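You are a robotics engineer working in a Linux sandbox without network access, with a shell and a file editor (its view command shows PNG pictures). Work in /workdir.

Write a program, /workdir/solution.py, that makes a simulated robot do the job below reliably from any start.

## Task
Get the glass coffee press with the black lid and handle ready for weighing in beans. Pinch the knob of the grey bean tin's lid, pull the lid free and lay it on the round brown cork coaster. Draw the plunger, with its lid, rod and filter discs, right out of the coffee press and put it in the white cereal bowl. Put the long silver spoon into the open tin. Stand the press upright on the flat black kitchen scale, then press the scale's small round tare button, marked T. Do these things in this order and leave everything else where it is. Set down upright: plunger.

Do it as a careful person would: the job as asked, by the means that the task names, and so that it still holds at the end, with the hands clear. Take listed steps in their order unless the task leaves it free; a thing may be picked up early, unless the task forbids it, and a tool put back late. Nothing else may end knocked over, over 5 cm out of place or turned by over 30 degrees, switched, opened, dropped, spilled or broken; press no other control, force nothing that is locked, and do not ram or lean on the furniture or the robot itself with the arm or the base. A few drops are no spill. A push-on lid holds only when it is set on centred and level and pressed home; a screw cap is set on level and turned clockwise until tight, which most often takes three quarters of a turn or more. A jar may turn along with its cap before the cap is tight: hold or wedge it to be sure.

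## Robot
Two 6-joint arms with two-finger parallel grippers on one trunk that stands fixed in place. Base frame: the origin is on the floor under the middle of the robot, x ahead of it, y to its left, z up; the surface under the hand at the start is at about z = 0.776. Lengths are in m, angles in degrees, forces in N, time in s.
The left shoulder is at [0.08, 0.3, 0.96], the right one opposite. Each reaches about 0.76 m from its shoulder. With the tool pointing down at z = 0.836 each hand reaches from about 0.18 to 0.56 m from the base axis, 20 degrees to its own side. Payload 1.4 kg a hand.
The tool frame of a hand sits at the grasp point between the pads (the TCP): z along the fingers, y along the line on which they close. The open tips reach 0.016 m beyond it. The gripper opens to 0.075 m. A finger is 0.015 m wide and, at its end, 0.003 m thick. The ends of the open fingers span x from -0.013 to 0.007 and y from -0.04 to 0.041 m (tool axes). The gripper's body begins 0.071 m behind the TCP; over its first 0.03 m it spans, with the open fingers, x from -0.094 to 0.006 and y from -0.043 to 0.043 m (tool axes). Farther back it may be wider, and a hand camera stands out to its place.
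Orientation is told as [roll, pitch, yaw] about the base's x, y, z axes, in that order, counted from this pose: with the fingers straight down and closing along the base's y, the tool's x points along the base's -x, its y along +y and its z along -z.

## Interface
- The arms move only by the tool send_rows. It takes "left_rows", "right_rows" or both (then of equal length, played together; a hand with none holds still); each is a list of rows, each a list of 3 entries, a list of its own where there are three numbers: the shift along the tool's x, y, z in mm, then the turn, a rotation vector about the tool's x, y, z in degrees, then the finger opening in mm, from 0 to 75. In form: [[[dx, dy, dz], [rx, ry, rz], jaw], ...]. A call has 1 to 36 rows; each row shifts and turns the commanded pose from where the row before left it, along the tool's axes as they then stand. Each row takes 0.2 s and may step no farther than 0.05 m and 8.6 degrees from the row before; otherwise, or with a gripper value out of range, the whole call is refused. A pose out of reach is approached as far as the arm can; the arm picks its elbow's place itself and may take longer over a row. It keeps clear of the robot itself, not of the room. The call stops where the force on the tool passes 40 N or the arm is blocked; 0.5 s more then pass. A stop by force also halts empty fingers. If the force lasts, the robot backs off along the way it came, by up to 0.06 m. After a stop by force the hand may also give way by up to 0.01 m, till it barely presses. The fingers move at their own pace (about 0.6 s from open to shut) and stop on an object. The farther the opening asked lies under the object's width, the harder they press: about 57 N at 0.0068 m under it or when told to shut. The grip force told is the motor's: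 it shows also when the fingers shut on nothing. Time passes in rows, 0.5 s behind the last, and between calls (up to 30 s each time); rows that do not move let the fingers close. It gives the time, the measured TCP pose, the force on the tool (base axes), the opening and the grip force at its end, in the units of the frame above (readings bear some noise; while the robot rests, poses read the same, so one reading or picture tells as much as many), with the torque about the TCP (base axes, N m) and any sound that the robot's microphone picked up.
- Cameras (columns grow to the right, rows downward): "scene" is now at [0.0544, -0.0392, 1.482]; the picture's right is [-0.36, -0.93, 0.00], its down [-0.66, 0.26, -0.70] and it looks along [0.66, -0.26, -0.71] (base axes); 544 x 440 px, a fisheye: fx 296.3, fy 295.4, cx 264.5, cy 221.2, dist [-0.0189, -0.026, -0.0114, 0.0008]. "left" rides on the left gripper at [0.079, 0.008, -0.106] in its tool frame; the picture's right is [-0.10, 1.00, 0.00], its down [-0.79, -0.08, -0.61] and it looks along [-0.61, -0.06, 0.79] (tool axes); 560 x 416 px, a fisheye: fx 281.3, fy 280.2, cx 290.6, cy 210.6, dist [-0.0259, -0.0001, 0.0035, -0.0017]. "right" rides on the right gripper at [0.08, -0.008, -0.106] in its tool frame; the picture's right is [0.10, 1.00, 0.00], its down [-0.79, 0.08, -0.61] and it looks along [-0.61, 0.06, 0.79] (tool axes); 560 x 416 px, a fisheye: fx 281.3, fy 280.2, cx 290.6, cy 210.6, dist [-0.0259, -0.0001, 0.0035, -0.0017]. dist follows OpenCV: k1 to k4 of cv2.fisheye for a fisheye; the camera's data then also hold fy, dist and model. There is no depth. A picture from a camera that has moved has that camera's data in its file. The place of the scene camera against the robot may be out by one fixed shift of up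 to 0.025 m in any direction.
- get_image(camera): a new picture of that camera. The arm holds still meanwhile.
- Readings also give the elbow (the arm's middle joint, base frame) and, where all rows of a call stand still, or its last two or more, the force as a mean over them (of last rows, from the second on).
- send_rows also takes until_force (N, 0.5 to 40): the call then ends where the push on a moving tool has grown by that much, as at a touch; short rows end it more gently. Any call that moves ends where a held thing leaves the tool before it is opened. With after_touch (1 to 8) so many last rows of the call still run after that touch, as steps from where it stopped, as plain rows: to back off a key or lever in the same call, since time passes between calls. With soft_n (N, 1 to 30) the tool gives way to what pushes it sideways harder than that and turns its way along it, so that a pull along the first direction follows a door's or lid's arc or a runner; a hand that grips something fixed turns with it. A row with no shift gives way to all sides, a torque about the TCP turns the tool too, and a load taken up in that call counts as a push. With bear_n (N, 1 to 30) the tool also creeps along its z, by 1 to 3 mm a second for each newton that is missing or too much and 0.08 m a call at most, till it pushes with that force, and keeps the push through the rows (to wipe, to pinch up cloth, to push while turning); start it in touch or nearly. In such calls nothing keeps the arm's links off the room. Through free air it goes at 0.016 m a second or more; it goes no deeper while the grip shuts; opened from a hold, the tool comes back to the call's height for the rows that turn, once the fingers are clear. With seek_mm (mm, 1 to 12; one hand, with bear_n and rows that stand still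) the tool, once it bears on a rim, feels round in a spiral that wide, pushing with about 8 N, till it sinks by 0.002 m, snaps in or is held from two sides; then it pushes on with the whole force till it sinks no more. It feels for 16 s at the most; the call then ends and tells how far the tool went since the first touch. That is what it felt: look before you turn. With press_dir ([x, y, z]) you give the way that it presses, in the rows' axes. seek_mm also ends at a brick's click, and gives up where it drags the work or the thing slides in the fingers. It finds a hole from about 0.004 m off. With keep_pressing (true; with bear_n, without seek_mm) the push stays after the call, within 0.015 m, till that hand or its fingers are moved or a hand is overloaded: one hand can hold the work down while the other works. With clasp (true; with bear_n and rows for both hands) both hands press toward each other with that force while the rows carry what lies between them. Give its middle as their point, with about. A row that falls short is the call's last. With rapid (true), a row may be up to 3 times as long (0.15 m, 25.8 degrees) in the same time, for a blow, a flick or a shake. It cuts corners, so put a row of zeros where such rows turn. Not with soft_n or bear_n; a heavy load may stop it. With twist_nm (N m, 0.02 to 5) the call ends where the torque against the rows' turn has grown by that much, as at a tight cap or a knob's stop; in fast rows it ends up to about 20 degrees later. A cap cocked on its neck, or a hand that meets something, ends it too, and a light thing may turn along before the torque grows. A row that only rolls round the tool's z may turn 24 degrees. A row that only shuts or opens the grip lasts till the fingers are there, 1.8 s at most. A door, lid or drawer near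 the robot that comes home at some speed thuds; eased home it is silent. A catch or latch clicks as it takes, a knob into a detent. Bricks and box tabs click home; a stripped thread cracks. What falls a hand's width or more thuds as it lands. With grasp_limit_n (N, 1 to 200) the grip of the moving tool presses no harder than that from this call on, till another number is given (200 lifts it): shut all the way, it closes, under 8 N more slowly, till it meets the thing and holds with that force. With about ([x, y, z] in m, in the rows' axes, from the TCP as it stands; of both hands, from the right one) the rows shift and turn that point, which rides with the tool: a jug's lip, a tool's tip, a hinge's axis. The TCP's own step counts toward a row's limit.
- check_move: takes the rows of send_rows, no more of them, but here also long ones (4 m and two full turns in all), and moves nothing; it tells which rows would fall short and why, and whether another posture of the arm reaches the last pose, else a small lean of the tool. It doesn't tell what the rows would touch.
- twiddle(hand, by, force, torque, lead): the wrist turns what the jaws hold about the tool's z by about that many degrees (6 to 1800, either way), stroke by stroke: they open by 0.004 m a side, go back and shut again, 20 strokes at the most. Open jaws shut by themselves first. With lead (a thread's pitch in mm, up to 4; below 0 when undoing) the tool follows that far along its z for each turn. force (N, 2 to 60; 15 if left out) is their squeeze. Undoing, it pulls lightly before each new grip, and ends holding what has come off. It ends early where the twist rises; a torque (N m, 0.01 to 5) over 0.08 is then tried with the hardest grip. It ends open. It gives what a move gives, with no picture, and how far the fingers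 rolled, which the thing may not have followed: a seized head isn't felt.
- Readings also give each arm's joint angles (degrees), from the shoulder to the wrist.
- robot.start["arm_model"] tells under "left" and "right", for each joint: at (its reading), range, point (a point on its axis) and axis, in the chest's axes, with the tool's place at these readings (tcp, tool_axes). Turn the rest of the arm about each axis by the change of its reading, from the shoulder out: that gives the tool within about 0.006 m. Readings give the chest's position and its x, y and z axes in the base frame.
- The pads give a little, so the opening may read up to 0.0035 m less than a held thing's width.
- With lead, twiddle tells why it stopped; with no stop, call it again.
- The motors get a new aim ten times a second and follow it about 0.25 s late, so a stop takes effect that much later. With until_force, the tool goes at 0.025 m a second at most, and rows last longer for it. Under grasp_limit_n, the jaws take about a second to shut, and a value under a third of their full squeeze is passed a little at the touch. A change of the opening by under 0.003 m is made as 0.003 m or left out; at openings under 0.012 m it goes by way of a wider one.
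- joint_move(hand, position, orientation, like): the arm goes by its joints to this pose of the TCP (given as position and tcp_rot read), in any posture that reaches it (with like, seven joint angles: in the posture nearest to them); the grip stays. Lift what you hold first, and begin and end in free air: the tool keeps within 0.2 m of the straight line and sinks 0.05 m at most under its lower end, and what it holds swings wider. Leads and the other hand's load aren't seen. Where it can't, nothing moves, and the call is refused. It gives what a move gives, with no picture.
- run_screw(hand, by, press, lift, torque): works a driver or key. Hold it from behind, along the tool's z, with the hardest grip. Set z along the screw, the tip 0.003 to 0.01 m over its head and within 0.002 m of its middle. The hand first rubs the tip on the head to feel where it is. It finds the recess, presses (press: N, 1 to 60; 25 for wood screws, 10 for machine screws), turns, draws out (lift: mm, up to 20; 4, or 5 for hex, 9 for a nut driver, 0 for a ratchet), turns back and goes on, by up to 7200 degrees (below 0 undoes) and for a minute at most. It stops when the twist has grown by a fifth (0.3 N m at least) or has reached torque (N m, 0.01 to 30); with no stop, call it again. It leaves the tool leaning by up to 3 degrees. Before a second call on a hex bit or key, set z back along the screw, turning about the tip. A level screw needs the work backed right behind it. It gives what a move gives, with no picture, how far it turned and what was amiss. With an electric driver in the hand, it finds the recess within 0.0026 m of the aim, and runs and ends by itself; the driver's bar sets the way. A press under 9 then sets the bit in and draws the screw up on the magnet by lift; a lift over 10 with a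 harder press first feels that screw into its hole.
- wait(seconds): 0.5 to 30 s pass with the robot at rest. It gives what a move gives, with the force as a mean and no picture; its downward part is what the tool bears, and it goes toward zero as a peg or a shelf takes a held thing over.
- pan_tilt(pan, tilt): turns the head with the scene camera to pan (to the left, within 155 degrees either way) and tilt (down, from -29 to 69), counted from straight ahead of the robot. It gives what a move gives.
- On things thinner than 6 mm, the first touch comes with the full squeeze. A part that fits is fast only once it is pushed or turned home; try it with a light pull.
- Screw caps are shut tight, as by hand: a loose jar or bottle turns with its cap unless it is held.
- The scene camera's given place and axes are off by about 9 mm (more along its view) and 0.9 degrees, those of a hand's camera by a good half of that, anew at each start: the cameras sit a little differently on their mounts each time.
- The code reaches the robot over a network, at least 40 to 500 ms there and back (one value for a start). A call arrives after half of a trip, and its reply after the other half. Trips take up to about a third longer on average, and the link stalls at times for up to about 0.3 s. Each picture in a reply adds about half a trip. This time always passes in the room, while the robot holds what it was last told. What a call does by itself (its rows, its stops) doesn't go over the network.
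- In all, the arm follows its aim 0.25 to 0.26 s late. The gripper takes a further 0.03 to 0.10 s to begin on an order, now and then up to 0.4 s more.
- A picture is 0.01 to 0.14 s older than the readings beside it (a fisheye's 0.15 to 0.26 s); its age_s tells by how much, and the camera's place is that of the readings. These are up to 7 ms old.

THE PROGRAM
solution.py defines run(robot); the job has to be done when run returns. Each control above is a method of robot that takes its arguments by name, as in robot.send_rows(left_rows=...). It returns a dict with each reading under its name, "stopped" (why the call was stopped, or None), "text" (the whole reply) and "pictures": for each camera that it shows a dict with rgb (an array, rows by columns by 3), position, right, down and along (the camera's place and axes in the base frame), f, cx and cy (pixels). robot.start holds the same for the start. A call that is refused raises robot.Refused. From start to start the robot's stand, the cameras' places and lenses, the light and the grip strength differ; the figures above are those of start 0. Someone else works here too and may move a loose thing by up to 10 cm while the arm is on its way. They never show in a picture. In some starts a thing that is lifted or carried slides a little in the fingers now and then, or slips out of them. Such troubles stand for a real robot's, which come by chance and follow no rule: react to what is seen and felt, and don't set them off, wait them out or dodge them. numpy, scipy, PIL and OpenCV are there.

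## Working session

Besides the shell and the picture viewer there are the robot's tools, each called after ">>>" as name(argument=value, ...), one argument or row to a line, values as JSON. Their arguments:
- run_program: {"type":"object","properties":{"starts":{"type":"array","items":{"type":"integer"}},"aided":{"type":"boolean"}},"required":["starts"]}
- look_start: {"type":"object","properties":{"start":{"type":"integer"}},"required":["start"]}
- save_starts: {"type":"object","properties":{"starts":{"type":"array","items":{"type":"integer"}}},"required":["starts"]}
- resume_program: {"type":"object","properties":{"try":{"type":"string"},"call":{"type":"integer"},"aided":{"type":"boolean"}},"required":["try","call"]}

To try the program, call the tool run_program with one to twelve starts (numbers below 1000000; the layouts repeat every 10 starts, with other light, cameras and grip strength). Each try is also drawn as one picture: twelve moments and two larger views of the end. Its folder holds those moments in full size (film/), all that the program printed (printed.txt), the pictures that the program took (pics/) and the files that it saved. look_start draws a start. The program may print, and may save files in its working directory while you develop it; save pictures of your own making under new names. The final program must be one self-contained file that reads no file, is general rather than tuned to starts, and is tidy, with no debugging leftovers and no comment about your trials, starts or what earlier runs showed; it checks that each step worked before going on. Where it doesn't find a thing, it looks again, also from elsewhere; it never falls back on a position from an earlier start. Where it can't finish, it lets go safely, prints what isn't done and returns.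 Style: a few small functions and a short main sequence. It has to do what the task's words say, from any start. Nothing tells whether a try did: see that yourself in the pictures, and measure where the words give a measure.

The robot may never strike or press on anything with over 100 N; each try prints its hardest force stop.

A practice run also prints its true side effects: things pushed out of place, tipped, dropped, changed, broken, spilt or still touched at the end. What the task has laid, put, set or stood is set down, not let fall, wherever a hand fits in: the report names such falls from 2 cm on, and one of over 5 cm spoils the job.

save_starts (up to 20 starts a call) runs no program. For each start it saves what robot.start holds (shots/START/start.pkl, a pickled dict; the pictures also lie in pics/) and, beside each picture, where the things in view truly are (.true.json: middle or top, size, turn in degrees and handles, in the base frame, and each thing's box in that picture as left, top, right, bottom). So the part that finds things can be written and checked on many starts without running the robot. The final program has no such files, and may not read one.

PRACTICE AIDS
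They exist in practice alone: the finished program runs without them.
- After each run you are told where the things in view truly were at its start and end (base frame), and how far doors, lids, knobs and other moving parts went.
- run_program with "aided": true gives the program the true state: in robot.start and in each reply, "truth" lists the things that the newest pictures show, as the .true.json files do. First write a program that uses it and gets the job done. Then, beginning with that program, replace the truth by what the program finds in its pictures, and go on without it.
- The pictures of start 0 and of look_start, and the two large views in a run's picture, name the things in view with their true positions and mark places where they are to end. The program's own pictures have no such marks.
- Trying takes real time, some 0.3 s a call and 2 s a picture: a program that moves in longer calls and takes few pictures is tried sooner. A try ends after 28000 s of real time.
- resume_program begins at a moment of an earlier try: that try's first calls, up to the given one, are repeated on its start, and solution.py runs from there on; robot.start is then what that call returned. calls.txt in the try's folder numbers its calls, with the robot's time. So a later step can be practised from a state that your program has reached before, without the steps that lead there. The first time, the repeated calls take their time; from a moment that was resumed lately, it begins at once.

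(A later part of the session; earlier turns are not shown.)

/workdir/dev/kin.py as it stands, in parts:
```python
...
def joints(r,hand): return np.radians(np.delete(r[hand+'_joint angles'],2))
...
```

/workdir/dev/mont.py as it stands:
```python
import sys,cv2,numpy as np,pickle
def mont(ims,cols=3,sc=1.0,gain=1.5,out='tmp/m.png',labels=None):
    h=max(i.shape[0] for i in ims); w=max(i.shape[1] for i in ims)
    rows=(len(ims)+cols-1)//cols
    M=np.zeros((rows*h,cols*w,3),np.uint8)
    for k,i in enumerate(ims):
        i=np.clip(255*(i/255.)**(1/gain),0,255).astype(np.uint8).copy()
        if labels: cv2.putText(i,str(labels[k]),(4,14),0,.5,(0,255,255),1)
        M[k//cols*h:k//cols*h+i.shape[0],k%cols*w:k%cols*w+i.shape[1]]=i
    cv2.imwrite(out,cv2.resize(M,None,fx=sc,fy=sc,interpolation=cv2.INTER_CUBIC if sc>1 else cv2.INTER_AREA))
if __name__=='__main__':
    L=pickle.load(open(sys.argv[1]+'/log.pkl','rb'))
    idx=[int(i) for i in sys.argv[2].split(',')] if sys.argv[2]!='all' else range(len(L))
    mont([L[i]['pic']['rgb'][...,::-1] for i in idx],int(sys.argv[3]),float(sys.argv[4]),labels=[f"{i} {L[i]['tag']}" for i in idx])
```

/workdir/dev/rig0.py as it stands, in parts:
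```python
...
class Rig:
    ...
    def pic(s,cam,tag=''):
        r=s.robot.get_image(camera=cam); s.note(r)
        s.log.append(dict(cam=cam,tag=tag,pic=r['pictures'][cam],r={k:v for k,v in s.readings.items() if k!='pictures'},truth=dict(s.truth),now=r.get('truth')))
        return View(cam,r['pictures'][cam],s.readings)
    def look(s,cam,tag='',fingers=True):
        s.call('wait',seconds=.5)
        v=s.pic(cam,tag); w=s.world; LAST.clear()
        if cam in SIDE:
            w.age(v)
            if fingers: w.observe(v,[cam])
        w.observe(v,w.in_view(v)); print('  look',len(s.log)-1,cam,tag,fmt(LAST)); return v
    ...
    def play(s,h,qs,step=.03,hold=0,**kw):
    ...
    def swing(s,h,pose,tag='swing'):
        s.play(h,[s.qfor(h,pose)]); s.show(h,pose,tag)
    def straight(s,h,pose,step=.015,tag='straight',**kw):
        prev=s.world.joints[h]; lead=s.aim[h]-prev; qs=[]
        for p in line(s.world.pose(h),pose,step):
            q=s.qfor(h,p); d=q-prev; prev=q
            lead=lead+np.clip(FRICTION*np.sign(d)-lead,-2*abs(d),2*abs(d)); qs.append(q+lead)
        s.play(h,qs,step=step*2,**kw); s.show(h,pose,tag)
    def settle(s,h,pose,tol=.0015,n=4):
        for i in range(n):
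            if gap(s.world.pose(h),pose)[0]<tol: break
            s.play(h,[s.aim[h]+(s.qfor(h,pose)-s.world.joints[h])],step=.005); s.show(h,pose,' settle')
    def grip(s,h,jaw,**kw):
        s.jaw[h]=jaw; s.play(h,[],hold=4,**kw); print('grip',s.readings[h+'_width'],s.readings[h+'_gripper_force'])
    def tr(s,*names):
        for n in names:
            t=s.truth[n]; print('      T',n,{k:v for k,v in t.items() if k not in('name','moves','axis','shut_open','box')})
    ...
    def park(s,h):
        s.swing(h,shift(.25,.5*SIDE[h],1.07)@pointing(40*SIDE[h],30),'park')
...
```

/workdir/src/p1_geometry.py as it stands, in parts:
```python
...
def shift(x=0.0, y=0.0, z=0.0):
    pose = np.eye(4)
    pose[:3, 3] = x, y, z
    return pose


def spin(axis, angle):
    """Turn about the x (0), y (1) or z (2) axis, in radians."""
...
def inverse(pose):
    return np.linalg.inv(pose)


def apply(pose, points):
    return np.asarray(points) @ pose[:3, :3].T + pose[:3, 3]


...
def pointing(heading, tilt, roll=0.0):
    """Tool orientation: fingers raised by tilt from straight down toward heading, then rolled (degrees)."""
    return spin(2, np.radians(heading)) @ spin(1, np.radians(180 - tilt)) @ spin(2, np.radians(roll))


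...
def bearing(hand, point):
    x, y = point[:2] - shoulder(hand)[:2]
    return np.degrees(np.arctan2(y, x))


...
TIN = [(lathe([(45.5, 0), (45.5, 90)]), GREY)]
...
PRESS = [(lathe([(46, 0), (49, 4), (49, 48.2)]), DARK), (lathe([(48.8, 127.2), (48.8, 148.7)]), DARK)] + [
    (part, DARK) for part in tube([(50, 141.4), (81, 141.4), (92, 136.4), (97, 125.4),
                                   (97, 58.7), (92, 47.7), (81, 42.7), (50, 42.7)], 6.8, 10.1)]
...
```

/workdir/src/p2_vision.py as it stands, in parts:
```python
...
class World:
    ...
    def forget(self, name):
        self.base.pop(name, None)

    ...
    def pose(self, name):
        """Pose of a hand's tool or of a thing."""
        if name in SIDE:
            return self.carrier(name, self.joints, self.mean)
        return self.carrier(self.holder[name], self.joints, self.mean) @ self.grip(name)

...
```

```bash
cd /workdir && cat runs/009_start3/out.txt
```

```text
straight 1.6 err [-1.  -1.3 -0.3] 0.3 lag [ 0.4  0.6  0.5 -0.4  0.3  0.1] F [-2.3, -0.6, -3.1] w 0.0749 0.0 q [ 0. 13. 79. 75. 89. -0.]
park 4.3 err [ 0.9  0.8 -0.2] 0.4 lag [ 0.2  0.6 -0.5  0.3  0.3  0.2] F [0.8, 2.0, 4.6] w 0.0749 0.0 q [-48. -14.  98.  66.  86.  -7.]
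straight 6.0 err [-1.  -0.2  0.4] 0.4 lag [ 0.1  0.7  0.2 -0.1  0.2  0.1] F [2.2, 1.1, -1.5] w 0.0749 0.0 q [-0. 13. 80. 75. 90. -1.]
park 8.7 err [ 0.2 -1.3  1.1] 0.3 lag [-0.   0.5 -0.7  0.4  0.2 -0. ] F [3.1, -1.5, 2.7] w 0.0749 0.1 q [-48. -14.  98.  66.  86.  -7.]
  look 1 scene  press:0.73/175 tin:0.70/103 coaster:0.93/95 bowl:0.92/75 scale:0.76/91
swing 16.7 err [-3.4  2.2  0.6] 0.4 lag [-0.2 -0.8  0.9  0.  -0.5 -0.3] F [0.8, 0.1, 1.4] w 0.0749 0.1 q [25. 15. 83. 56. 90.  0.]
  look 2 left tin far left:0.89/106 press:0.71/193 tin:0.69/102 bowl:0.67/57 scale:0.71/102
  look 3 scene  press:0.72/175 tin:0.72/92 coaster:0.94/95 bowl:0.89/78 scale:0.79/90
straight 22.5 err [-1.5  1.6 -2.9] 0.5 lag [-0.2 -0.6  0.1  0.4  0.2  0.4] F [-0.5, 0.5, 1.5] w 0.0502 0.1 q [25. 24. 88. 43. 90. -5.]
  look 4 left tin near left:0.66/111 press:0.62/250 tin:0.68/103 bowl:0.47/47 scale:0.76/79
straight 26.0 err [-2.2  0.6  0.8] 0.3 lag [-0.1 -1.  -0.1  0.8  0.5  0.3] F [-4.8, 3.2, 1.2] w 0.0502 0.0 q [25. 30. 89. 36. 89. -6.]
 settle 26.9 err [-2.   0.5  0.9] 0.3 lag [-0.1 -1.3  0.2  1.1  0.4  0.1] F [0.3, 0.1, 2.9] w 0.0502 0.1 q [25. 31. 89. 36. 89. -6.]
 settle 27.8 err [-1.7  0.9  0.6] 0.3 lag [-0.1 -1.4  0.2  1.5  0.4 -0. ] F [-5.3, 2.6, 2.8] w 0.0502 0.0 q [25. 31. 89. 35. 89. -5.]
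 settle 28.7 err [-0.5  0.3  0.6] 0.3 lag [-0.  -1.3 -0.2  2.1  0.5 -0.1] F [-6.1, 3.3, 2.7] w 0.0502 0.5 q [25. 31. 89. 35. 89. -5.]
grip 0.0201 51.2
      T lid {'centre': [0.473, 0.111, 0.867], 'size': [0.096, 0.096, 0.044], 'yaw': -96.0, 'tilt': 0, 'foot_top_z': [0.845, 0.889], 'handles': [[0.473, 0.111, 0.884]]}
      T bean tin {'centre': [0.473, 0.111, 0.814], 'size': [0.091, 0.091, 0.09], 'yaw': -96.0, 'tilt': 0, 'foot_top_z': [0.769, 0.859]}
   extra {'heard': 'pop'}
straight 32.4 err [-0.6  0.9 -4.1] 0.8 lag [-0.2  0.6  0.3 -0.3  0.4 -0.2] F [-2.6, 1.4, -3.9] w 0.0201 51.2 q [25. 29. 86. 39. 89. -5.]
      T lid {'centre': [0.472, 0.11, 0.877], 'size': [0.096, 0.096, 0.044], 'yaw': -97.0, 'tilt': 1, 'foot_top_z': [0.854, 0.899], 'handles': [[0.472, 0.11, 0.894]]}
      T bean tin {'centre': [0.472, 0.111, 0.814], 'size': [0.091, 0.091, 0.09], 'yaw': -96.0, 'tilt': 0, 'foot_top_z': [0.769, 0.859]}
straight 34.2 err [-1.7  0.7 -5.5] 1.1 lag [-0.2  1.4  0.3 -0.  -0.3 -0.4] F [0.6, 0.4, -2.8] w 0.0201 51.0 q [25. 28. 83. 42. 90. -5.]
      T lid {'centre': [0.471, 0.111, 0.89], 'size': [0.096, 0.096, 0.044], 'yaw': -97.0, 'tilt': 1, 'foot_top_z': [0.867, 0.913], 'handles': [[0.471, 0.111, 0.907]]}
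      T bean tin {'centre': [0.472, 0.111, 0.814], 'size': [0.091, 0.091, 0.09], 'yaw': -96.0, 'tilt': 0, 'foot_top_z': [0.769, 0.859]}
straight 36.8 err [-2.1  1.5 -4. ] 0.9 lag [-0.2  0.8  0.9 -0.4  0.  -0.1] F [6.2, -2.0, -0.7] w 0.0201 51.3 q [25. 27. 77. 49. 90. -5.]
      T lid {'centre': [0.471, 0.111, 0.921], 'size': [0.096, 0.096, 0.044], 'yaw': -96.0, 'tilt': 1, 'foot_top_z': [0.898, 0.944], 'handles': [[0.471, 0.111, 0.939]]}
      T bean tin {'centre': [0.472, 0.111, 0.814], 'size': [0.091, 0.091, 0.09], 'yaw': -96.0, 'tilt': 0, 'foot_top_z': [0.769, 0.859]}
straight 40.2 err [ 0.5 -0.7 -0.9] 0.1 lag [ 0.3  0.7 -0.3  0.2  0.4  0.4] F [3.9, -1.6, 0.8] w 0.0201 50.9 q [ 10.   3. 110.  42.  89.  -5.]
straight 42.3 err [-0.5  1.1 -2.3] 0.2 lag [ 0.  -0.3 -0.3  0.3  0.2  0.1] F [2.1, -1.8, 1.1] w 0.0201 50.7 q [ 10.  12. 125.  19.  89.  -5.]
 settle 43.2 err [-0.9  0.  -2.6] 0.4 lag [-0.   0.  -0.1  0.1  0.1  0. ] F [-1.0, 1.0, 0.0] w 0.0201 51.1 q [ 10.  12. 125.  19.  89.  -5.]
 settle 44.1 err [-2.3  0.3 -2.7] 0.7 lag [ 0.   0.4 -0.   0.4  0.1 -0.1] F [-2.4, 0.7, -1.2] w 0.0201 51.1 q [ 10.  11. 125.  19.  89.  -5.]
 settle 45.1 err [-0.4 -0.3 -2. ] 0.1 lag [ 0.   0.7  0.1  0.1  0.  -0.1] F [0.7, 0.2, -1.8] w 0.0201 50.7 q [ 10.  11. 125.  19.  89.  -5.]
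 settle 46.0 err [-0.6  0.  -0.9] 0.1 lag [ 0.   0.7  0.2  0.  -0.  -0.1] F [0.8, 0.3, -1.8] w 0.0201 51.0 q [ 10.  11. 125.  19.  89.  -5.]
      T lid {'centre': [0.394, 0.242, 0.823], 'size': [0.096, 0.096, 0.044], 'yaw': -81.0, 'tilt': 1, 'foot_top_z': [0.8, 0.846], 'handles': [[0.394, 0.242, 0.84]]}
straight 49.0 err [-0.4 -0.5  6.2] 0.2 lag [ 0.2 -1.6 -0.8  1.9  0.1  0.1] F [-4.8, 1.9, 8.6] w 0.0201 51.2 q [ 10.  17. 129.  11.  90.  -5.]
      T lid {'centre': [0.395, 0.241, 0.797], 'size': [0.096, 0.096, 0.044], 'yaw': -81.0, 'tilt': 1, 'foot_top_z': [0.775, 0.82], 'handles': [[0.395, 0.242, 0.815]]}
grip 0.0502 0.0
straight 52.9 err [-0.7  1.  -1.1] 0.3 lag [ 0.2  0.7  0.6 -0.6 -0.2  0.2] F [-1.1, -0.2, -4.2] w 0.0502 0.0 q [ 10.  -1. 126.  29.  90.  -5.]
      T lid {'centre': [0.396, 0.243, 0.796], 'size': [0.096, 0.096, 0.044], 'yaw': -82.0, 'tilt': 0, 'foot_top_z': [0.775, 0.818], 'handles': [[0.396, 0.243, 0.814]]}
      T coaster {'centre': [0.402, 0.241, 0.772], 'size': [0.1, 0.1, 0.006], 'yaw': -96.0, 'tilt': 0, 'foot_top_z': [0.769, 0.775]}
park 56.3 err [ 0.5  1.2 -4.3] 0.6 lag [-0.1  0.5  0.5 -0.4  0.  -0.1] F [0.2, -3.0, -4.1] w 0.0502 0.0 q [-47. -14.  98.  66.  86. -11.]
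swing 60.0 err [0.2 0.6 0.5] 0.6 lag [ 0.2  0.6 -0.9  0.9  0.2 -0.1] F [0.7, -0.9, 1.1] w 0.0749 0.1 q [ 26. -18. 113.  35.  90.  -0.]
  look 15 right press far right:0.93/104 press:0.78/132 tin:0.71/95 coaster:0.44/95
  look 16 scene  press:0.66/125 tin:0.61/95 coaster:0.30/95 bowl:0.87/43 scale:0.79/90
straight 66.0 err [-0.4  0.3 -2.5] 0.5 lag [-0.2 -0.3 -0.5  0.7  0.3 -0.3] F [-0.8, -1.3, 1.6] w 0.0601 0.0 q [ 27.  -7. 115.  20.  89.   2.]
  look 17 right press near right:0.90/105 press:0.73/120 tin:0.64/95 coaster:0.46/95
straight 69.5 err [-0.1 -0.1 -1.8] 0.3 lag [ 0.1 -0.4  0.5  0.6  0.3 -0.2] F [-2.2, -1.5, -0.6] w 0.0601 0.0 q [ 27.   1. 113.  12.  89.   3.]
 settle 70.4 err [2.1 1.5 2.8] 0.3 lag [ 0.1 -0.1 -0.2  0.7  0.3 -0.1] F [1.1, -0.2, 0.4] w 0.0601 0.1 q [ 27.   1. 113.  12.  89.   2.]
 settle 71.3 err [2.4 0.5 0.6] 0.5 lag [-0.   0.1 -0.4  0.2  0.1  0. ] F [1.9, 1.2, 1.2] w 0.0601 0.1 q [ 27.   1. 114.  12.  89.   2.]
 settle 72.2 err [-0.5  0.  -2.1] 0.3 lag [ 0.1  0.3 -0.2  0.2  0.3  0.2] F [5.3, 2.7, 1.5] w 0.0601 0.0 q [ 27.   1. 114.  13.  89.   2.]
 settle 73.1 err [-0.3 -0.1 -2.3] 0.3 lag [ 0.1  0.5 -0.1  0.1  0.5  0.3] F [-0.1, 0.3, -1.3] w 0.0601 0.1 q [ 27.   1. 114.  13.  89.   2.]
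grip 0.0294 50.9
      T plunger {'centre': [0.45, -0.106, 0.892], 'size': [0.098, 0.098, 0.202], 'yaw': -95.0, 'tilt': 0, 'foot_top_z': [0.791, 0.993], 'handles': [[0.45, -0.106, 0.985]]}
      T coffee press {'centre': [0.448, -0.135, 0.855], 'size': [0.154, 0.096, 0.173], 'yaw': -96.0, 'tilt': 0, 'foot_top_z': [0.769, 0.942], 'handles': [[0.441, -0.204, 0.864]]}
straight 77.2 err [-1.1 -0.9 -7.4] 1.0 lag [-0.   1.1  1.  -0.6  0.2 -0.2] F [0.0, 1.3, -4.6] w 0.0294 51.1 q [ 27.  -0. 109.  18.  89.   2.]
      T plunger {'centre': [0.447, -0.108, 0.904], 'size': [0.098, 0.098, 0.202], 'yaw': -95.0, 'tilt': 1, 'foot_top_z': [0.802, 1.006], 'handles': [[0.448, -0.107, 0.997]]}
      T coffee press {'centre': [0.448, -0.135, 0.855], 'size': [0.154, 0.096, 0.173], 'yaw': -95.0, 'tilt': 0, 'foot_top_z': [0.769, 0.942], 'handles': [[0.441, -0.205, 0.864]]}
straight 79.6 err [-3.3 -1.3 -8.6] 1.7 lag [-0.   1.1  0.9  0.2  0.2 -0.3] F [1.8, 0.4, -3.4] w 0.0294 50.7 q [ 27.  -0. 103.  25.  89.   2.]
      T plunger {'centre': [0.446, -0.108, 0.933], 'size': [0.098, 0.098, 0.202], 'yaw': -95.0, 'tilt': 0, 'foot_top_z': [0.831, 1.035], 'handles': [[0.447, -0.108, 1.026]]}
      T coffee press {'centre': [0.447, -0.135, 0.855], 'size': [0.154, 0.096, 0.173], 'yaw': -95.0, 'tilt': 0, 'foot_top_z': [0.769, 0.942], 'handles': [[0.441, -0.205, 0.864]]}
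straight 82.6 err [-3.  -1.6 -9. ] 2.1 lag [ 0.1  0.   0.6  0.8  0.3 -0.2] F [-3.4, -2.2, -4.2] w 0.0297 51.2 q [27.  2. 90. 36. 89.  2.]
      T plunger {'centre': [0.447, -0.108, 0.983], 'size': [0.098, 0.098, 0.202], 'yaw': -95.0, 'tilt': 0, 'foot_top_z': [0.882, 1.085], 'handles': [[0.447, -0.108, 1.076]]}
      T coffee press {'centre': [0.447, -0.135, 0.855], 'size': [0.154, 0.096, 0.173], 'yaw': -95.0, 'tilt': 0, 'foot_top_z': [0.769, 0.942], 'handles': [[0.441, -0.205, 0.864]]}
straight 85.5 err [-1.9 -2.1 -9.7] 2.2 lag [-0.1  0.1  0.7  0.7  0.  -0.2] F [-4.7, -1.8, -6.0] w 0.0297 51.4 q [27.  6. 74. 48. 89.  2.]
      T plunger {'centre': [0.448, -0.106, 1.032], 'size': [0.098, 0.098, 0.202], 'yaw': -95.0, 'tilt': 1, 'foot_top_z': [0.931, 1.134], 'handles': [[0.448, -0.107, 1.125]]}
      T coffee press {'centre': [0.447, -0.135, 0.855], 'size': [0.154, 0.096, 0.173], 'yaw': -95.0, 'tilt': 0, 'foot_top_z': [0.769, 0.942], 'handles': [[0.44, -0.205, 0.864]]}
straight 88.5 err [-1.2 -0.6 -8. ] 2.2 lag [-0.1  0.6 -0.5  1.4  0.1 -0.2] F [2.8, 1.0, 2.2] w 0.0297 51.0 q [27. 14. 51. 63. 90.  2.]
      T plunger {'centre': [0.45, -0.106, 1.084], 'size': [0.098, 0.098, 0.202], 'yaw': -96.0, 'tilt': 0, 'foot_top_z': [0.982, 1.186], 'handles': [[0.449, -0.107, 1.177]]}
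      T coffee press {'centre': [0.447, -0.135, 0.855], 'size': [0.154, 0.096, 0.173], 'yaw': -95.0, 'tilt': 0, 'foot_top_z': [0.769, 0.942], 'handles': [[0.441, -0.205, 0.864]]}
straight 92.5 err [-1.7  0.  -5.4] 1.7 lag [ 0.2  1.4 -1.   2.1  0.2  0.2] F [5.8, 1.4, 5.6] w 0.0297 51.2 q [ 1.  1. 69. 56. 89.  1.]
straight 94.8 err [-2.8  0.2 -7.6] 2.2 lag [ 0.3  1.6 -0.9  2.2  0.3 -0.1] F [1.0, -1.5, -1.1] w 0.0297 50.8 q [  1.  -8. 107.  27.  89.   2.]
 settle 95.9 err [-1.6 -0.6 -1.3] 0.2 lag [ 0.2  1.1 -0.2  1.8  0.2 -0.1] F [0.2, 0.8, -2.1] w 0.0297 50.7 q [  1.  -9. 107.  26.  89.   2.]
 settle 96.8 err [-1.5 -0.2 -1.4] 0.2 lag [0.1 0.7 0.6 1.4 0.2 0. ] F [-1.8, 1.7, -3.9] w 0.0297 50.7 q [  1.  -8. 107.  26.  89.   2.]
 settle 97.7 err [0.4 0.3 2.5] 0.6 lag [0.2 0.4 0.7 1.  0.2 0.1] F [-1.9, 0.3, -3.9] w 0.0297 51.0 q [  1.  -8. 106.  26.  89.   2.]
 settle 98.5 err [ 0.2 -0.5  2.1] 0.5 lag [0.1 0.1 0.8 0.8 0.2 0.1] F [-2.7, -0.3, -2.6] w 0.0297 51.1 q [  1.  -7. 106.  27.  89.   2.]
      T plunger {'centre': [0.467, -0.288, 0.96], 'size': [0.098, 0.098, 0.202], 'yaw': -121.0, 'tilt': 3, 'foot_top_z': [0.855, 1.065], 'handles': [[0.462, -0.289, 1.053]]}
straight 102.8 err [-4.2  0.5 -7.9] 1.8 lag [-0.  -0.1 -0.2  1.6  0.1  0. ] F [-0.1, -0.1, 0.5] w 0.0297 51.5 q [  1.  -6. 118.  16.  89.   2.]
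      T plunger {'centre': [0.459, -0.288, 0.9], 'size': [0.098, 0.098, 0.202], 'yaw': -120.0, 'tilt': 1, 'foot_top_z': [0.798, 1.003], 'handles': [[0.458, -0.289, 0.993]]}
straight 104.3 err [-4.4 -0.6 -5.2] 1.4 lag [-0.   0.  -0.2  1.6 -0.2 -0.2] F [2.9, 0.4, 1.1] w 0.0297 51.2 q [  1.  -6. 121.  12.  89.   2.]
      T plunger {'centre': [0.46, -0.288, 0.887], 'size': [0.098, 0.098, 0.202], 'yaw': -121.0, 'tilt': 2, 'foot_top_z': [0.784, 0.99], 'handles': [[0.458, -0.289, 0.98]]}
straight 106.1 err [ 1.  -1.2  7.2] 0.7 lag [-0.2 -1.1 -1.3  1.3  0.2 -0.4] F [-1.7, -0.4, 7.4] w 0.0297 51.4 q [  1.  -5. 124.   9.  89.   2.]
      T plunger {'centre': [0.464, -0.29, 0.886], 'size': [0.098, 0.098, 0.202], 'yaw': -121.0, 'tilt': 0, 'foot_top_z': [0.784, 0.988], 'handles': [[0.463, -0.29, 0.979]]}
straight 108.1 err [ 6.7  0.1 16.1] 2.9 lag [-0.1 -1.7 -1.4 -0.3  0.6 -0.5] F [-2.7, -1.4, 7.2] w 0.0297 51.1 q [  1.  -5. 126.   6.  89.   2.]
      T plunger {'centre': [0.465, -0.29, 0.885], 'size': [0.098, 0.098, 0.202], 'yaw': -121.0, 'tilt': 2, 'foot_top_z': [0.782, 0.989], 'handles': [[0.468, -0.29, 0.978]]}
STOP None ['right hand out of reach, approached as far as the arm can']
   extra {'right hand out of reach, approached as far as the arm can': "row 1 (row 1: the arm can't take that pose from this posture; short by 0.0 m and 4.0 degrees)"}
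grip 0.0696 0.0
straight 112.3 err [ -6.2   2.2 -21.1] 0.7 lag [ 0.9 -1.3  6.8 -5.5  1.2  0.3] F [0.3, 1.0, -2.3] w 0.0696 0.1 q [  1. -22. 123.  26.  89.   2.]
      T plunger {'centre': [0.465, -0.29, 0.885], 'size': [0.098, 0.098, 0.202], 'yaw': -121.0, 'tilt': 2, 'foot_top_z': [0.781, 0.989], 'handles': [[0.469, -0.29, 0.978]]}
      T cereal bowl {'centre': [0.463, -0.29, 0.803], 'size': [0.15, 0.148, 0.068], 'yaw': -96.0, 'tilt': 0, 'foot_top_z': [0.769, 0.837]}
```

```bash
cd /workdir && tail -12 runs/009_start3/calls.txt && python3 dev/mont.py runs/009_start3 2,4,6,10,11,14,15,17,19,25,26,32 4 0.8
```

```text
81 103.0 s get_image
82 104.3 s send_rows
83 104.5 s get_image
84 106.1 s send_rows
85 106.3 s get_image
86 108.1 s send_rows
87 108.2 s get_image
88 110.4 s send_rows
89 112.3 s send_rows
90 116.0 s wait
91 116.2 s get_image
92 116.4 s get_image
```

View /workdir/tmp/m.png

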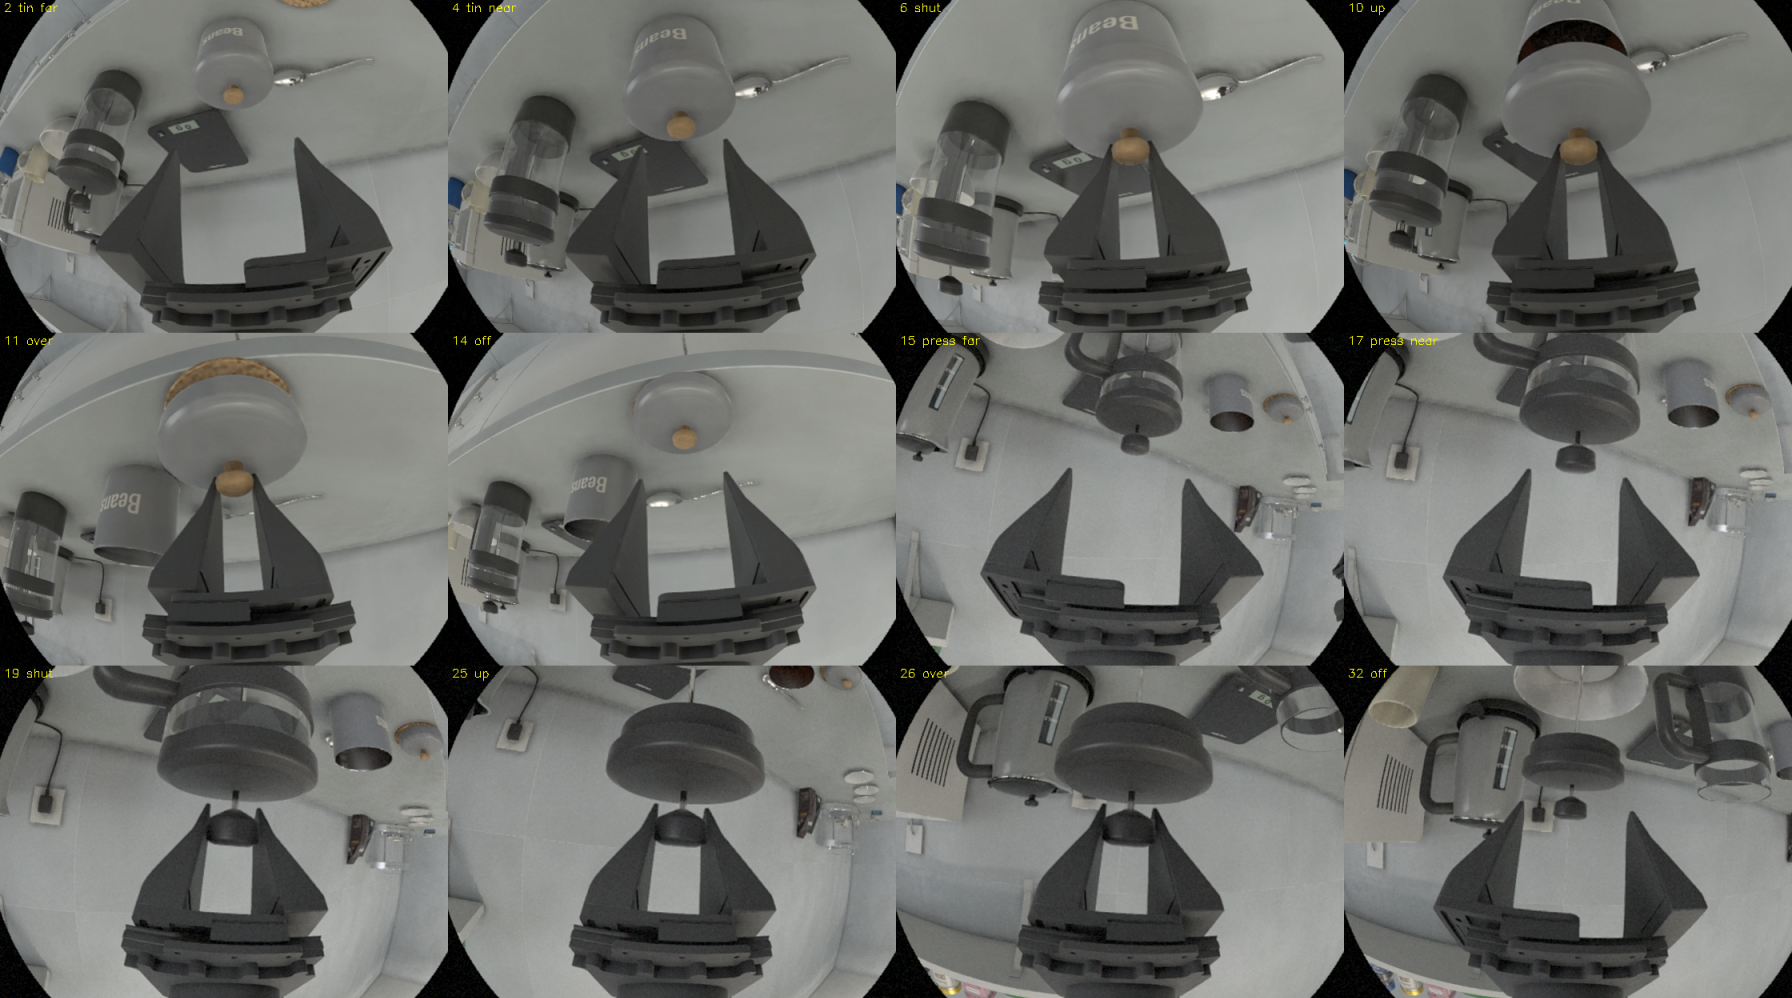

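View /workdir/runs/009_start3/film.png

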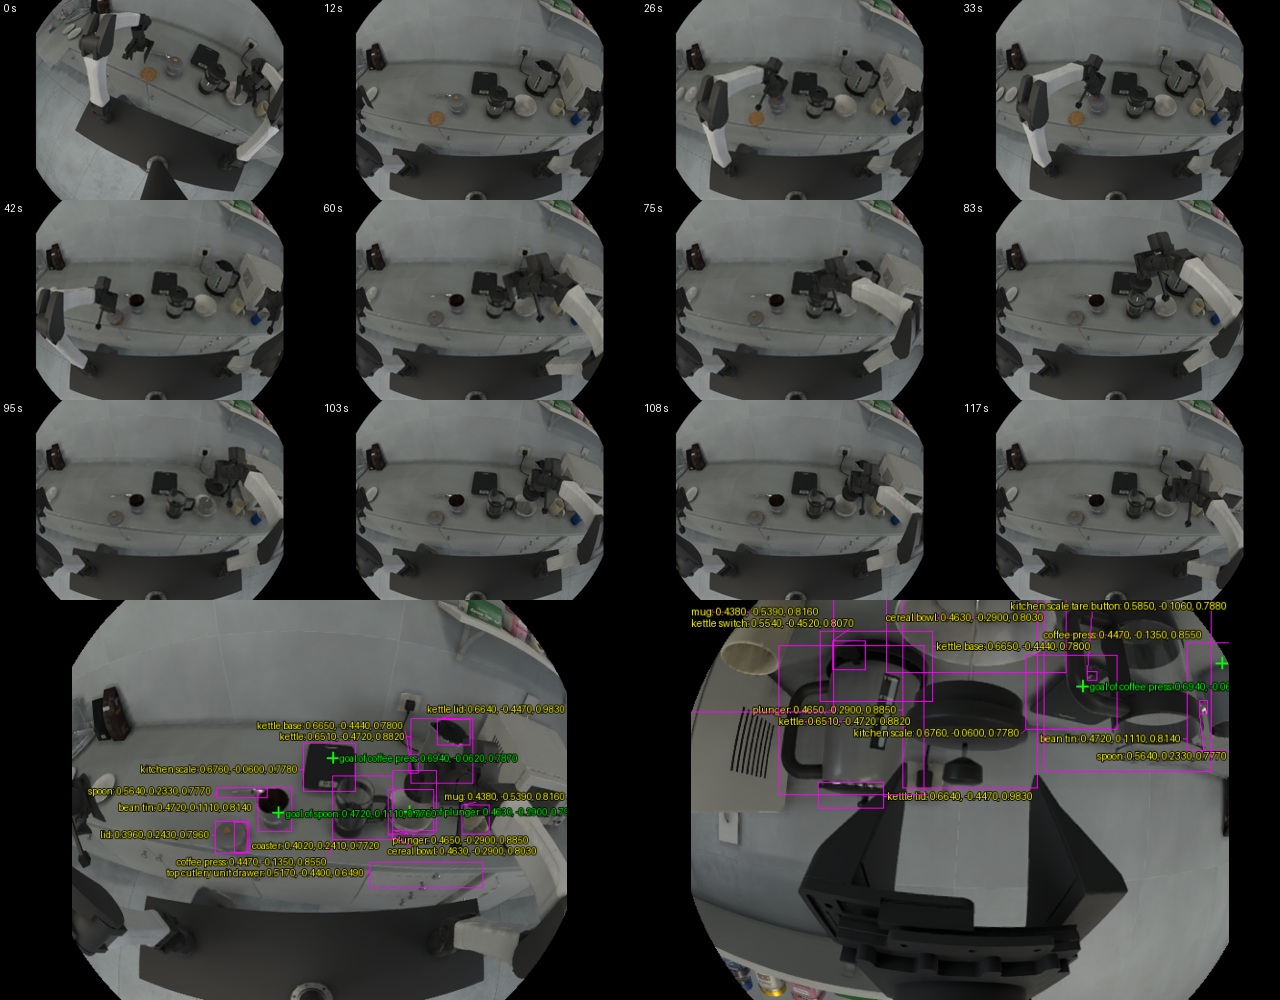

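```bash
cd /workdir && cat > dev/e6.py <<'EOF'
import sys
def run(robot):
    sys.stdout=open('out.txt','w',buffering=1)
    def sh(r): print(r['time_s'],r['right_position'],r['right_tcp_rot'],r['right_joint angles'],r['right_force'],r['right_width'],[ (k,r[k]) for k in r if 'reach' in k])
    sh(robot.start)
    r=robot.send_rows(right_rows=[[[0,0,0],[0,0,0],70]]*4); sh(r); print(r['text'][:1500])
    r=robot.send_rows(right_rows=[[[0,0,0],[0,0,0],70]]*2); sh(r)
    for i in range(4):
        r=robot.send_rows(right_rows=[[[0,0,-10],[0,0,0],70]]*2); sh(r)
EOF
cp dev/e6.py solution.py
```

```text
(no output)
```

>>> resume_program(
  try="009_start3",
  call=86,
)

```text
start 3: the program ran to its end; ended at 116 s after 6 calls; force stops 0; side effects: none; picture: runs/010_start3/film.png
truly, at the start (base frame, m): bean tin middle [0.472, 0.111, 0.814], turned -96.0 degrees; plunger middle [0.451, -0.108, 0.892], turned -96.0 degrees; cereal bowl middle [0.463, -0.29, 0.803], turned -96.0 degrees; spoon middle [0.564, 0.233, 0.777], turned -96.0 degrees; coffee press middle [0.448, -0.135, 0.855], turned -96.0 degrees; kitchen scale pan top [0.694, -0.062, 0.787], turned -96.0 degrees; kitchen scale tare button middle [0.585, -0.106, 0.788], slid to -0.0 (shut 0.0, open 0.002); coaster middle [0.399, 0.239, 0.772], turned -96.0 degrees; lid middle [0.472, 0.111, 0.867], turned -96.0 degrees; mug middle [0.438, -0.539, 0.816], turned -156.0 degrees; top cutlery unit drawer middle [0.517, -0.44, 0.649], slid to 0.0 (shut 0.0, open 0.437); kettle middle [0.651, -0.472, 0.882], turned -116.0 degrees; kettle lid middle [0.664, -0.447, 0.983], turned to -0.0 degrees (shut 0.0, open 82.0); kettle base middle [0.665, -0.444, 0.78], turned -116.0 degrees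; kitchen scale middle [0.676, -0.06, 0.778], turned -96.0 degrees; second cutlery unit drawer middle [0.517, -0.44, 0.52], slid to 0.0 (shut 0.0, open 0.437)
truly, at the end (base frame, m): bean tin middle [0.472, 0.111, 0.814], turned -96.0 degrees; plunger middle [0.467, -0.29, 0.885], turned -121.0 degrees; cereal bowl middle [0.463, -0.29, 0.803], turned -96.0 degrees; spoon middle [0.564, 0.233, 0.777], turned -96.0 degrees; coffee press middle [0.447, -0.135, 0.855], turned -95.0 degrees; kitchen scale pan top [0.694, -0.062, 0.787], turned -96.0 degrees; kitchen scale tare button middle [0.585, -0.106, 0.788], slid to -0.0 (shut 0.0, open 0.002); kettle switch middle [0.554, -0.452, 0.807], turned to 0.0 degrees (shut 0.0, open 14.0); kettle lid middle [0.664, -0.447, 0.983], turned to -0.0 degrees (shut 0.0, open 82.0); mug middle [0.438, -0.539, 0.816], turned -156.0 degrees; kettle middle [0.651, -0.472, 0.882], turned -116.0 degrees; kettle base middle [0.665, -0.444, 0.78], turned -116.0 degrees; lid middle [0.396, 0.243, 0.796], turned -82.0 degrees; top cutlery unit drawer middle [0.517, -0.44, 0.649], slid to 0.0 (shut 0.0, open 0.437); coaster middle [0.402, 0.241, 0.772], turned -96.0 degrees; kitchen scale middle [0.676, -0.06, 0.778], turned -96.0 degrees
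truly, parts that move: kitchen scale tare button slides from 0 (shut) to 2 (open) mm: -0 at the start, -0 to -0 on the way, -0 at the end; top cutlery unit drawer slides from 0 (shut) to 437 (open) mm: 0 at the start, 0 to 0 on the way, 0 at the end; kettle lid turns from 0 (shut) to 82 (open) degrees: -0 at the start, -0 to -0 on the way, -0 at the end; second cutlery unit drawer slides from 0 (shut) to 437 (open) mm: 0 at the start, 0 to 0 on the way, 0 at the end; microwave door turns from 0 (shut) to 100 (open) degrees: 0 at the start, 0 to 0 on the way, 0 at the end; kettle switch turns from 0 (shut) to 14 (open) degrees: 0 at the start, 0 to 0 on the way, 0 at the end
```

```bash
cd /workdir && cat runs/010*/out.txt
```

```text
108.1 [0.4681, -0.2884, 0.987] [3.2, -55.5, -1.9] [1.2, -6.3, 0.0, 124.6, 6.2, 89.4, 1.7] [-2.8, -0.9, 7.2] 0.0297 []
110.1 [0.4683, -0.2891, 0.9881] [3.0, -55.5, -1.9] [1.1, -6.4, 0.0, 124.4, 6.4, 89.5, 1.7] [-0.4, -0.6, -0.2] 0.0696 [('right hand out of reach, approached as far as the arm can', "row 1 (row 1: the arm can't take that pose from this posture; short by 0.0 m and 4.0 degrees)")]
time_s: 110.1
left_position: [0.2529, 0.5006, 1.0653]
left_tcp_rot: [2.3, -29.2, 33.6]
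left_force: [0.7, -1.1, -2.3]
left_mean force: [0.75, -0.81, -2.36]
left_torque: [0.04, 0.03, 0.07]
left_width: 0.0502
left_gripper_force: 0.1
left_joint angles: [-46.8, -13.2, 0.0, 98.5, 65.6, 85.8, -11.6]
left_elbow: [0.0331, 0.271, 1.2172]
right_position: [0.4683, -0.2891, 0.9881]
right_tcp_rot: [3.0, -55.5, -1.9]
right_force: [-0.4, -0.6, -0.2]
right_mean force: [0.12, -0.12, -0.01]
right_torque: [0.0, 0.02, 0.0]
right_width: 0.0696
right_gripper_force: 0.0
right_joint angles: [1.1, -6.4, 0.0, 124.4, 6.4, 89.5, 1.7]
right_elbow: [0.051, -0.3, 1.2221]
right hand out of reach, approached as far as the arm can: row 1 (row 1: the arm can't take that pose from this posture; short by 0.0 m and 4.0 degrees)
right joints allow a turn about the tool's z of: [120.0, -120.0]
chest position: [-0.0, 0.0001, 0.96]
chest axes: [[1.0, 0.0, 0.0], [0.0, 1.0, 0.0], [0.0, 0.0, 1.0]]
head pan, tilt: [0.0, 55.0]
111.2 [0.4683, -0.2891, 0.9881] [3.0, -55.5, -1.9] [1.1, -6.4, 0.0, 124.4, 6.4, 89.5, 1.7] [0.7, 0.6, 0.5] 0.0696 []
112.3 [0.4482, -0.286, 0.9779] [2.7, -55.9, -1.5] [1.8, -10.5, 0.0, 130.5, 4.1, 90.0, 1.9] [6.3, -1.4, 1.1] 0.0696 []
113.4 [0.4322, -0.2863, 0.9896] [2.8, -56.0, -1.4] [1.9, -15.0, 0.0, 131.3, 7.7, 90.0, 1.9] [3.7, -1.1, 0.5] 0.0696 []
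114.5 [0.4151, -0.2868, 1.0009] [2.8, -55.9, -1.5] [1.9, -19.6, 0.0, 131.7, 12.0, 90.0, 1.9] [3.2, -0.4, -0.6] 0.0696 []
115.6 [0.398, -0.2878, 1.0121] [2.8, -55.9, -1.6] [1.8, -24.1, 0.0, 131.9, 16.3, 90.0, 1.9] [2.7, -0.8, -0.6] 0.0696 []
```

```bash
cd /workdir && cat > dev/e7.py <<'EOF'
def relax(b,h): b.play(h,[b.world.joints[h]],step=.005)
def main(b,w):
    h='left'
    def G(): 
        p=apply(w.pose('tin'),[0,0,.121]); return shift(*p)@pointing(bearing(h,p),25)
    b.jaw[h]=50;b.swing(h,G()@shift(z=-.1)); b.look(h,'tin far')
    g=G(); b.straight(h,g,.008); b.grip(h,0)
    g=w.pose(h); b.straight(h,shift(z=.05)@g,.005)
    w.shape['tin']=TIN
    p=apply(w.pose('coaster'),[0,0,.121-.076+.006]); g=shift(*p)@pointing(bearing(h,p),25)
    b.straight(h,shift(z=.12)@g); b.straight(h,shift(z=.03)@g)
    b.straight(h,shift(z=-.002)@g,.005); relax(b,h); b.grip(h,50); b.straight(h,g@shift(z=-.15)); w.forget('coaster')
    def G(): return w.pose('spoon')@shift(-.055,0,.019)@pointing(180,0)
    b.jaw[h]=40; b.swing(h,G()@shift(.06,0,-.16)); b.look(h,'spoon far'); b.straight(h,G()@shift(z=-.05)); b.look(h,'spoon near')
    g=G(); b.straight(h,g,.008); b.settle(h,g,n=1); b.pic(h,'at'); b.grip(h,0); b.pic(h,'shut'); b.pic('scene'); b.tr('spoon')
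    g=w.pose(h); rel=inverse(w.pose('spoon'))@g
    b.straight(h,shift(z=.15)@g); b.pic(h,'up'); b.pic('scene','up'); b.tr('spoon')
    az=np.radians(bearing(h,w.pose('tin')[:3,3]))
    def S(z,pitch,out): return shift(*w.pose('tin')[:3,3])@spin(2,az+np.pi)@shift(out,0,z)@spin(1,np.radians(pitch))@shift(-.094,0,-.008)@rel
    b.swing(h,S(.15,60,0)); b.pic(h,'over'); b.pic('scene','over'); b.tr('spoon')
    for z,o in ((.1,-.01),(.06,.01),(.04,.02),(.025,.025),(.01,.03)):
        b.straight(h,S(z,60,o),.005); b.pic('scene','in'); b.tr('spoon')
    b.pic(h,'in'); relax(b,h); b.grip(h,40); b.straight(h,w.pose(h)@shift(z=-.1)); b.pic(h,'off'); b.tr('spoon','bean tin')
    b.park(h)
    h='right'
    def G(): 
        p=apply(w.pose('press'),[0,0,.217]); return shift(*p)@pointing(bearing(h,p),50)
    b.jaw[h]=60; b.swing(h,G()@shift(z=-.1)); b.look(h,'press far'); b.look('scene')
    g=G(); b.straight(h,g,.008); b.grip(h,0)
    g=w.pose(h); b.straight(h,shift(z=.185)@g,.008); w.shape['press']=PRESS
    p=apply(w.pose('bowl'),[0,0,.217-.022+.014]); g=shift(*p)@pointing(bearing(h,p),50)
    b.straight(h,shift(z=.195)@g); b.straight(h,shift(z=.05)@g); b.straight(h,g,.005); relax(b,h)
    b.grip(h,60); b.straight(h,g@shift(z=-.08)); b.pic('scene'); b.tr('plunger','cereal bowl')
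    def G(): return w.pose('press')@shift(.097,.006,.095)@pointing(90,70)
    b.jaw[h]=45; b.swing(h,shift(z=.1)@G()@shift(z=-.09)); b.straight(h,G()@shift(z=-.09));b.look(h,'handle far'); b.straight(h,G()@shift(z=-.05)); b.look(h,'handle near')
    g=G(); b.straight(h,g,.008); b.settle(h,g,n=1); b.pic(h,'at'); b.grip(h,0); b.pic(h,'shut'); b.tr('coffee press')
    g=w.pose(h); rel=inverse(w.pose('press'))@g
    b.straight(h,shift(z=.06)@g,.005); b.pic(h,'up'); b.tr('coffee press'); b.settle(h,shift(z=.06)@g,n=2); b.pic(h,'up'); b.tr('coffee press'); w.forget('press')
    g=w.pose('scale')@shift(0,.018,.018)@spin(2,np.radians(15))@rel
    b.straight(h,shift(z=.05)@g); b.pic(h,'over'); b.pic('scene','over'); b.tr('coffee press')
    for z in (.02,0,-.005):
        b.straight(h,shift(z=z)@g,.004); b.pic(h,'down'); b.tr('coffee press')
    relax(b,h); b.grip(h,40); b.straight(h,w.pose(h)@shift(z=-.07),.008); b.pic(h,'off'); b.tr('coffee press')
    b.straight(h,shift(z=.2)@w.pose(h)); b.jaw[h]=0
    def G(): 
        p=apply(w.pose('scale'),[.055,-.086,.02]); return shift(*p)@pointing(bearing(h,p)-25,15)@shift(-.002,0,-.017)
    b.swing(h,shift(z=.25)@G()); b.straight(h,shift(z=.1)@G()); b.look(h,'T far',False); b.straight(h,shift(z=.03)@G()); b.look(h,'T near',False)
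    for z in (.01,0,-.005,-.01,-.015,-.02):
        b.straight(h,shift(z=z)@G(),.003); b.pic(h,'T%g'%z); b.tr('kitchen scale tare button')
    b.straight(h,shift(z=.08)@G()); b.pic(h,'after'); b.straight(h,shift(z=.25)@G())
EOF
cat src/p1_geometry.py src/p2_vision.py dev/rig0.py dev/e7.py > solution.py
```

```text
(no output)
```

>>> run_program(
  starts=[3],
  aided=true,
)

```text
start 3: the program ran to its end; ended at 185 s after 122 calls; force stops 0; side effects: none; picture: runs/011_start3/film.png
truly, at the start (base frame, m): bean tin middle [0.472, 0.111, 0.814], turned -96.0 degrees; plunger middle [0.451, -0.108, 0.892], turned -96.0 degrees; cereal bowl middle [0.463, -0.29, 0.803], turned -96.0 degrees; spoon middle [0.564, 0.233, 0.777], turned -96.0 degrees; coffee press middle [0.448, -0.135, 0.855], turned -96.0 degrees; kitchen scale pan top [0.694, -0.062, 0.787], turned -96.0 degrees; kitchen scale tare button middle [0.585, -0.106, 0.788], slid to -0.0 (shut 0.0, open 0.002); coaster middle [0.399, 0.239, 0.772], turned -96.0 degrees; lid middle [0.472, 0.111, 0.867], turned -96.0 degrees; mug middle [0.438, -0.539, 0.816], turned -156.0 degrees; top cutlery unit drawer middle [0.517, -0.44, 0.649], slid to 0.0 (shut 0.0, open 0.437); kettle middle [0.651, -0.472, 0.882], turned -116.0 degrees; kettle lid middle [0.664, -0.447, 0.983], turned to -0.0 degrees (shut 0.0, open 82.0); kettle base middle [0.665, -0.444, 0.78], turned -116.0 degrees; kitchen scale middle [0.676, -0.06, 0.778], turned -96.0 degrees; second cutlery unit drawer middle [0.517, -0.44, 0.52], slid to 0.0 (shut 0.0, open 0.437)
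truly, at the end (base frame, m): bean tin middle [0.471, 0.11, 0.814], turned -96.0 degrees; plunger middle [0.46, -0.291, 0.885], turned -119.0 degrees; cereal bowl middle [0.462, -0.291, 0.803], turned -94.0 degrees; spoon middle [0.498, 0.1, 0.845], turned 156.0 degrees; coffee press middle [0.701, -0.085, 0.873], turned -72.0 degrees; kitchen scale pan top [0.7, -0.06, 0.787], turned -93.0 degrees; kitchen scale tare button middle [0.593, -0.109, 0.788], slid to -0.0 (shut 0.0, open 0.002); kitchen scale middle [0.682, -0.059, 0.778], turned -93.0 degrees; kettle lid middle [0.664, -0.447, 0.983], turned to -0.0 degrees (shut 0.0, open 82.0); kettle middle [0.651, -0.472, 0.882], turned -116.0 degrees; lid middle [0.399, 0.239, 0.796], turned -81.0 degrees; kettle base plug middle [0.866, -0.36, 0.939], turned -96.0 degrees; kettle base middle [0.665, -0.444, 0.78], turned -116.0 degrees; coaster middle [0.399, 0.239, 0.772], turned -96.0 degrees; kettle base cord middle [0.825, -0.38, 0.807]
truly, parts that move: kitchen scale tare button slides from 0 (shut) to 2 (open) mm: -0 at the start, -0 to -0 on the way, -0 at the end; top cutlery unit drawer slides from 0 (shut) to 437 (open) mm: 0 at the start, 0 to 0 on the way, 0 at the end; kettle lid turns from 0 (shut) to 82 (open) degrees: -0 at the start, -0 to -0 on the way, -0 at the end; second cutlery unit drawer slides from 0 (shut) to 437 (open) mm: 0 at the start, 0 to 0 on the way, 0 at the end; microwave door turns from 0 (shut) to 100 (open) degrees: 0 at the start, 0 to 0 on the way, 0 at the end; kettle switch turns from 0 (shut) to 14 (open) degrees: 0 at the start, 0 to 0 on the way, 0 at the end; dry goods cupboard door turns from 0 (shut) to 90 (open) degrees: 0 at the start, 0 to 0 on the way, 0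 at the end
```

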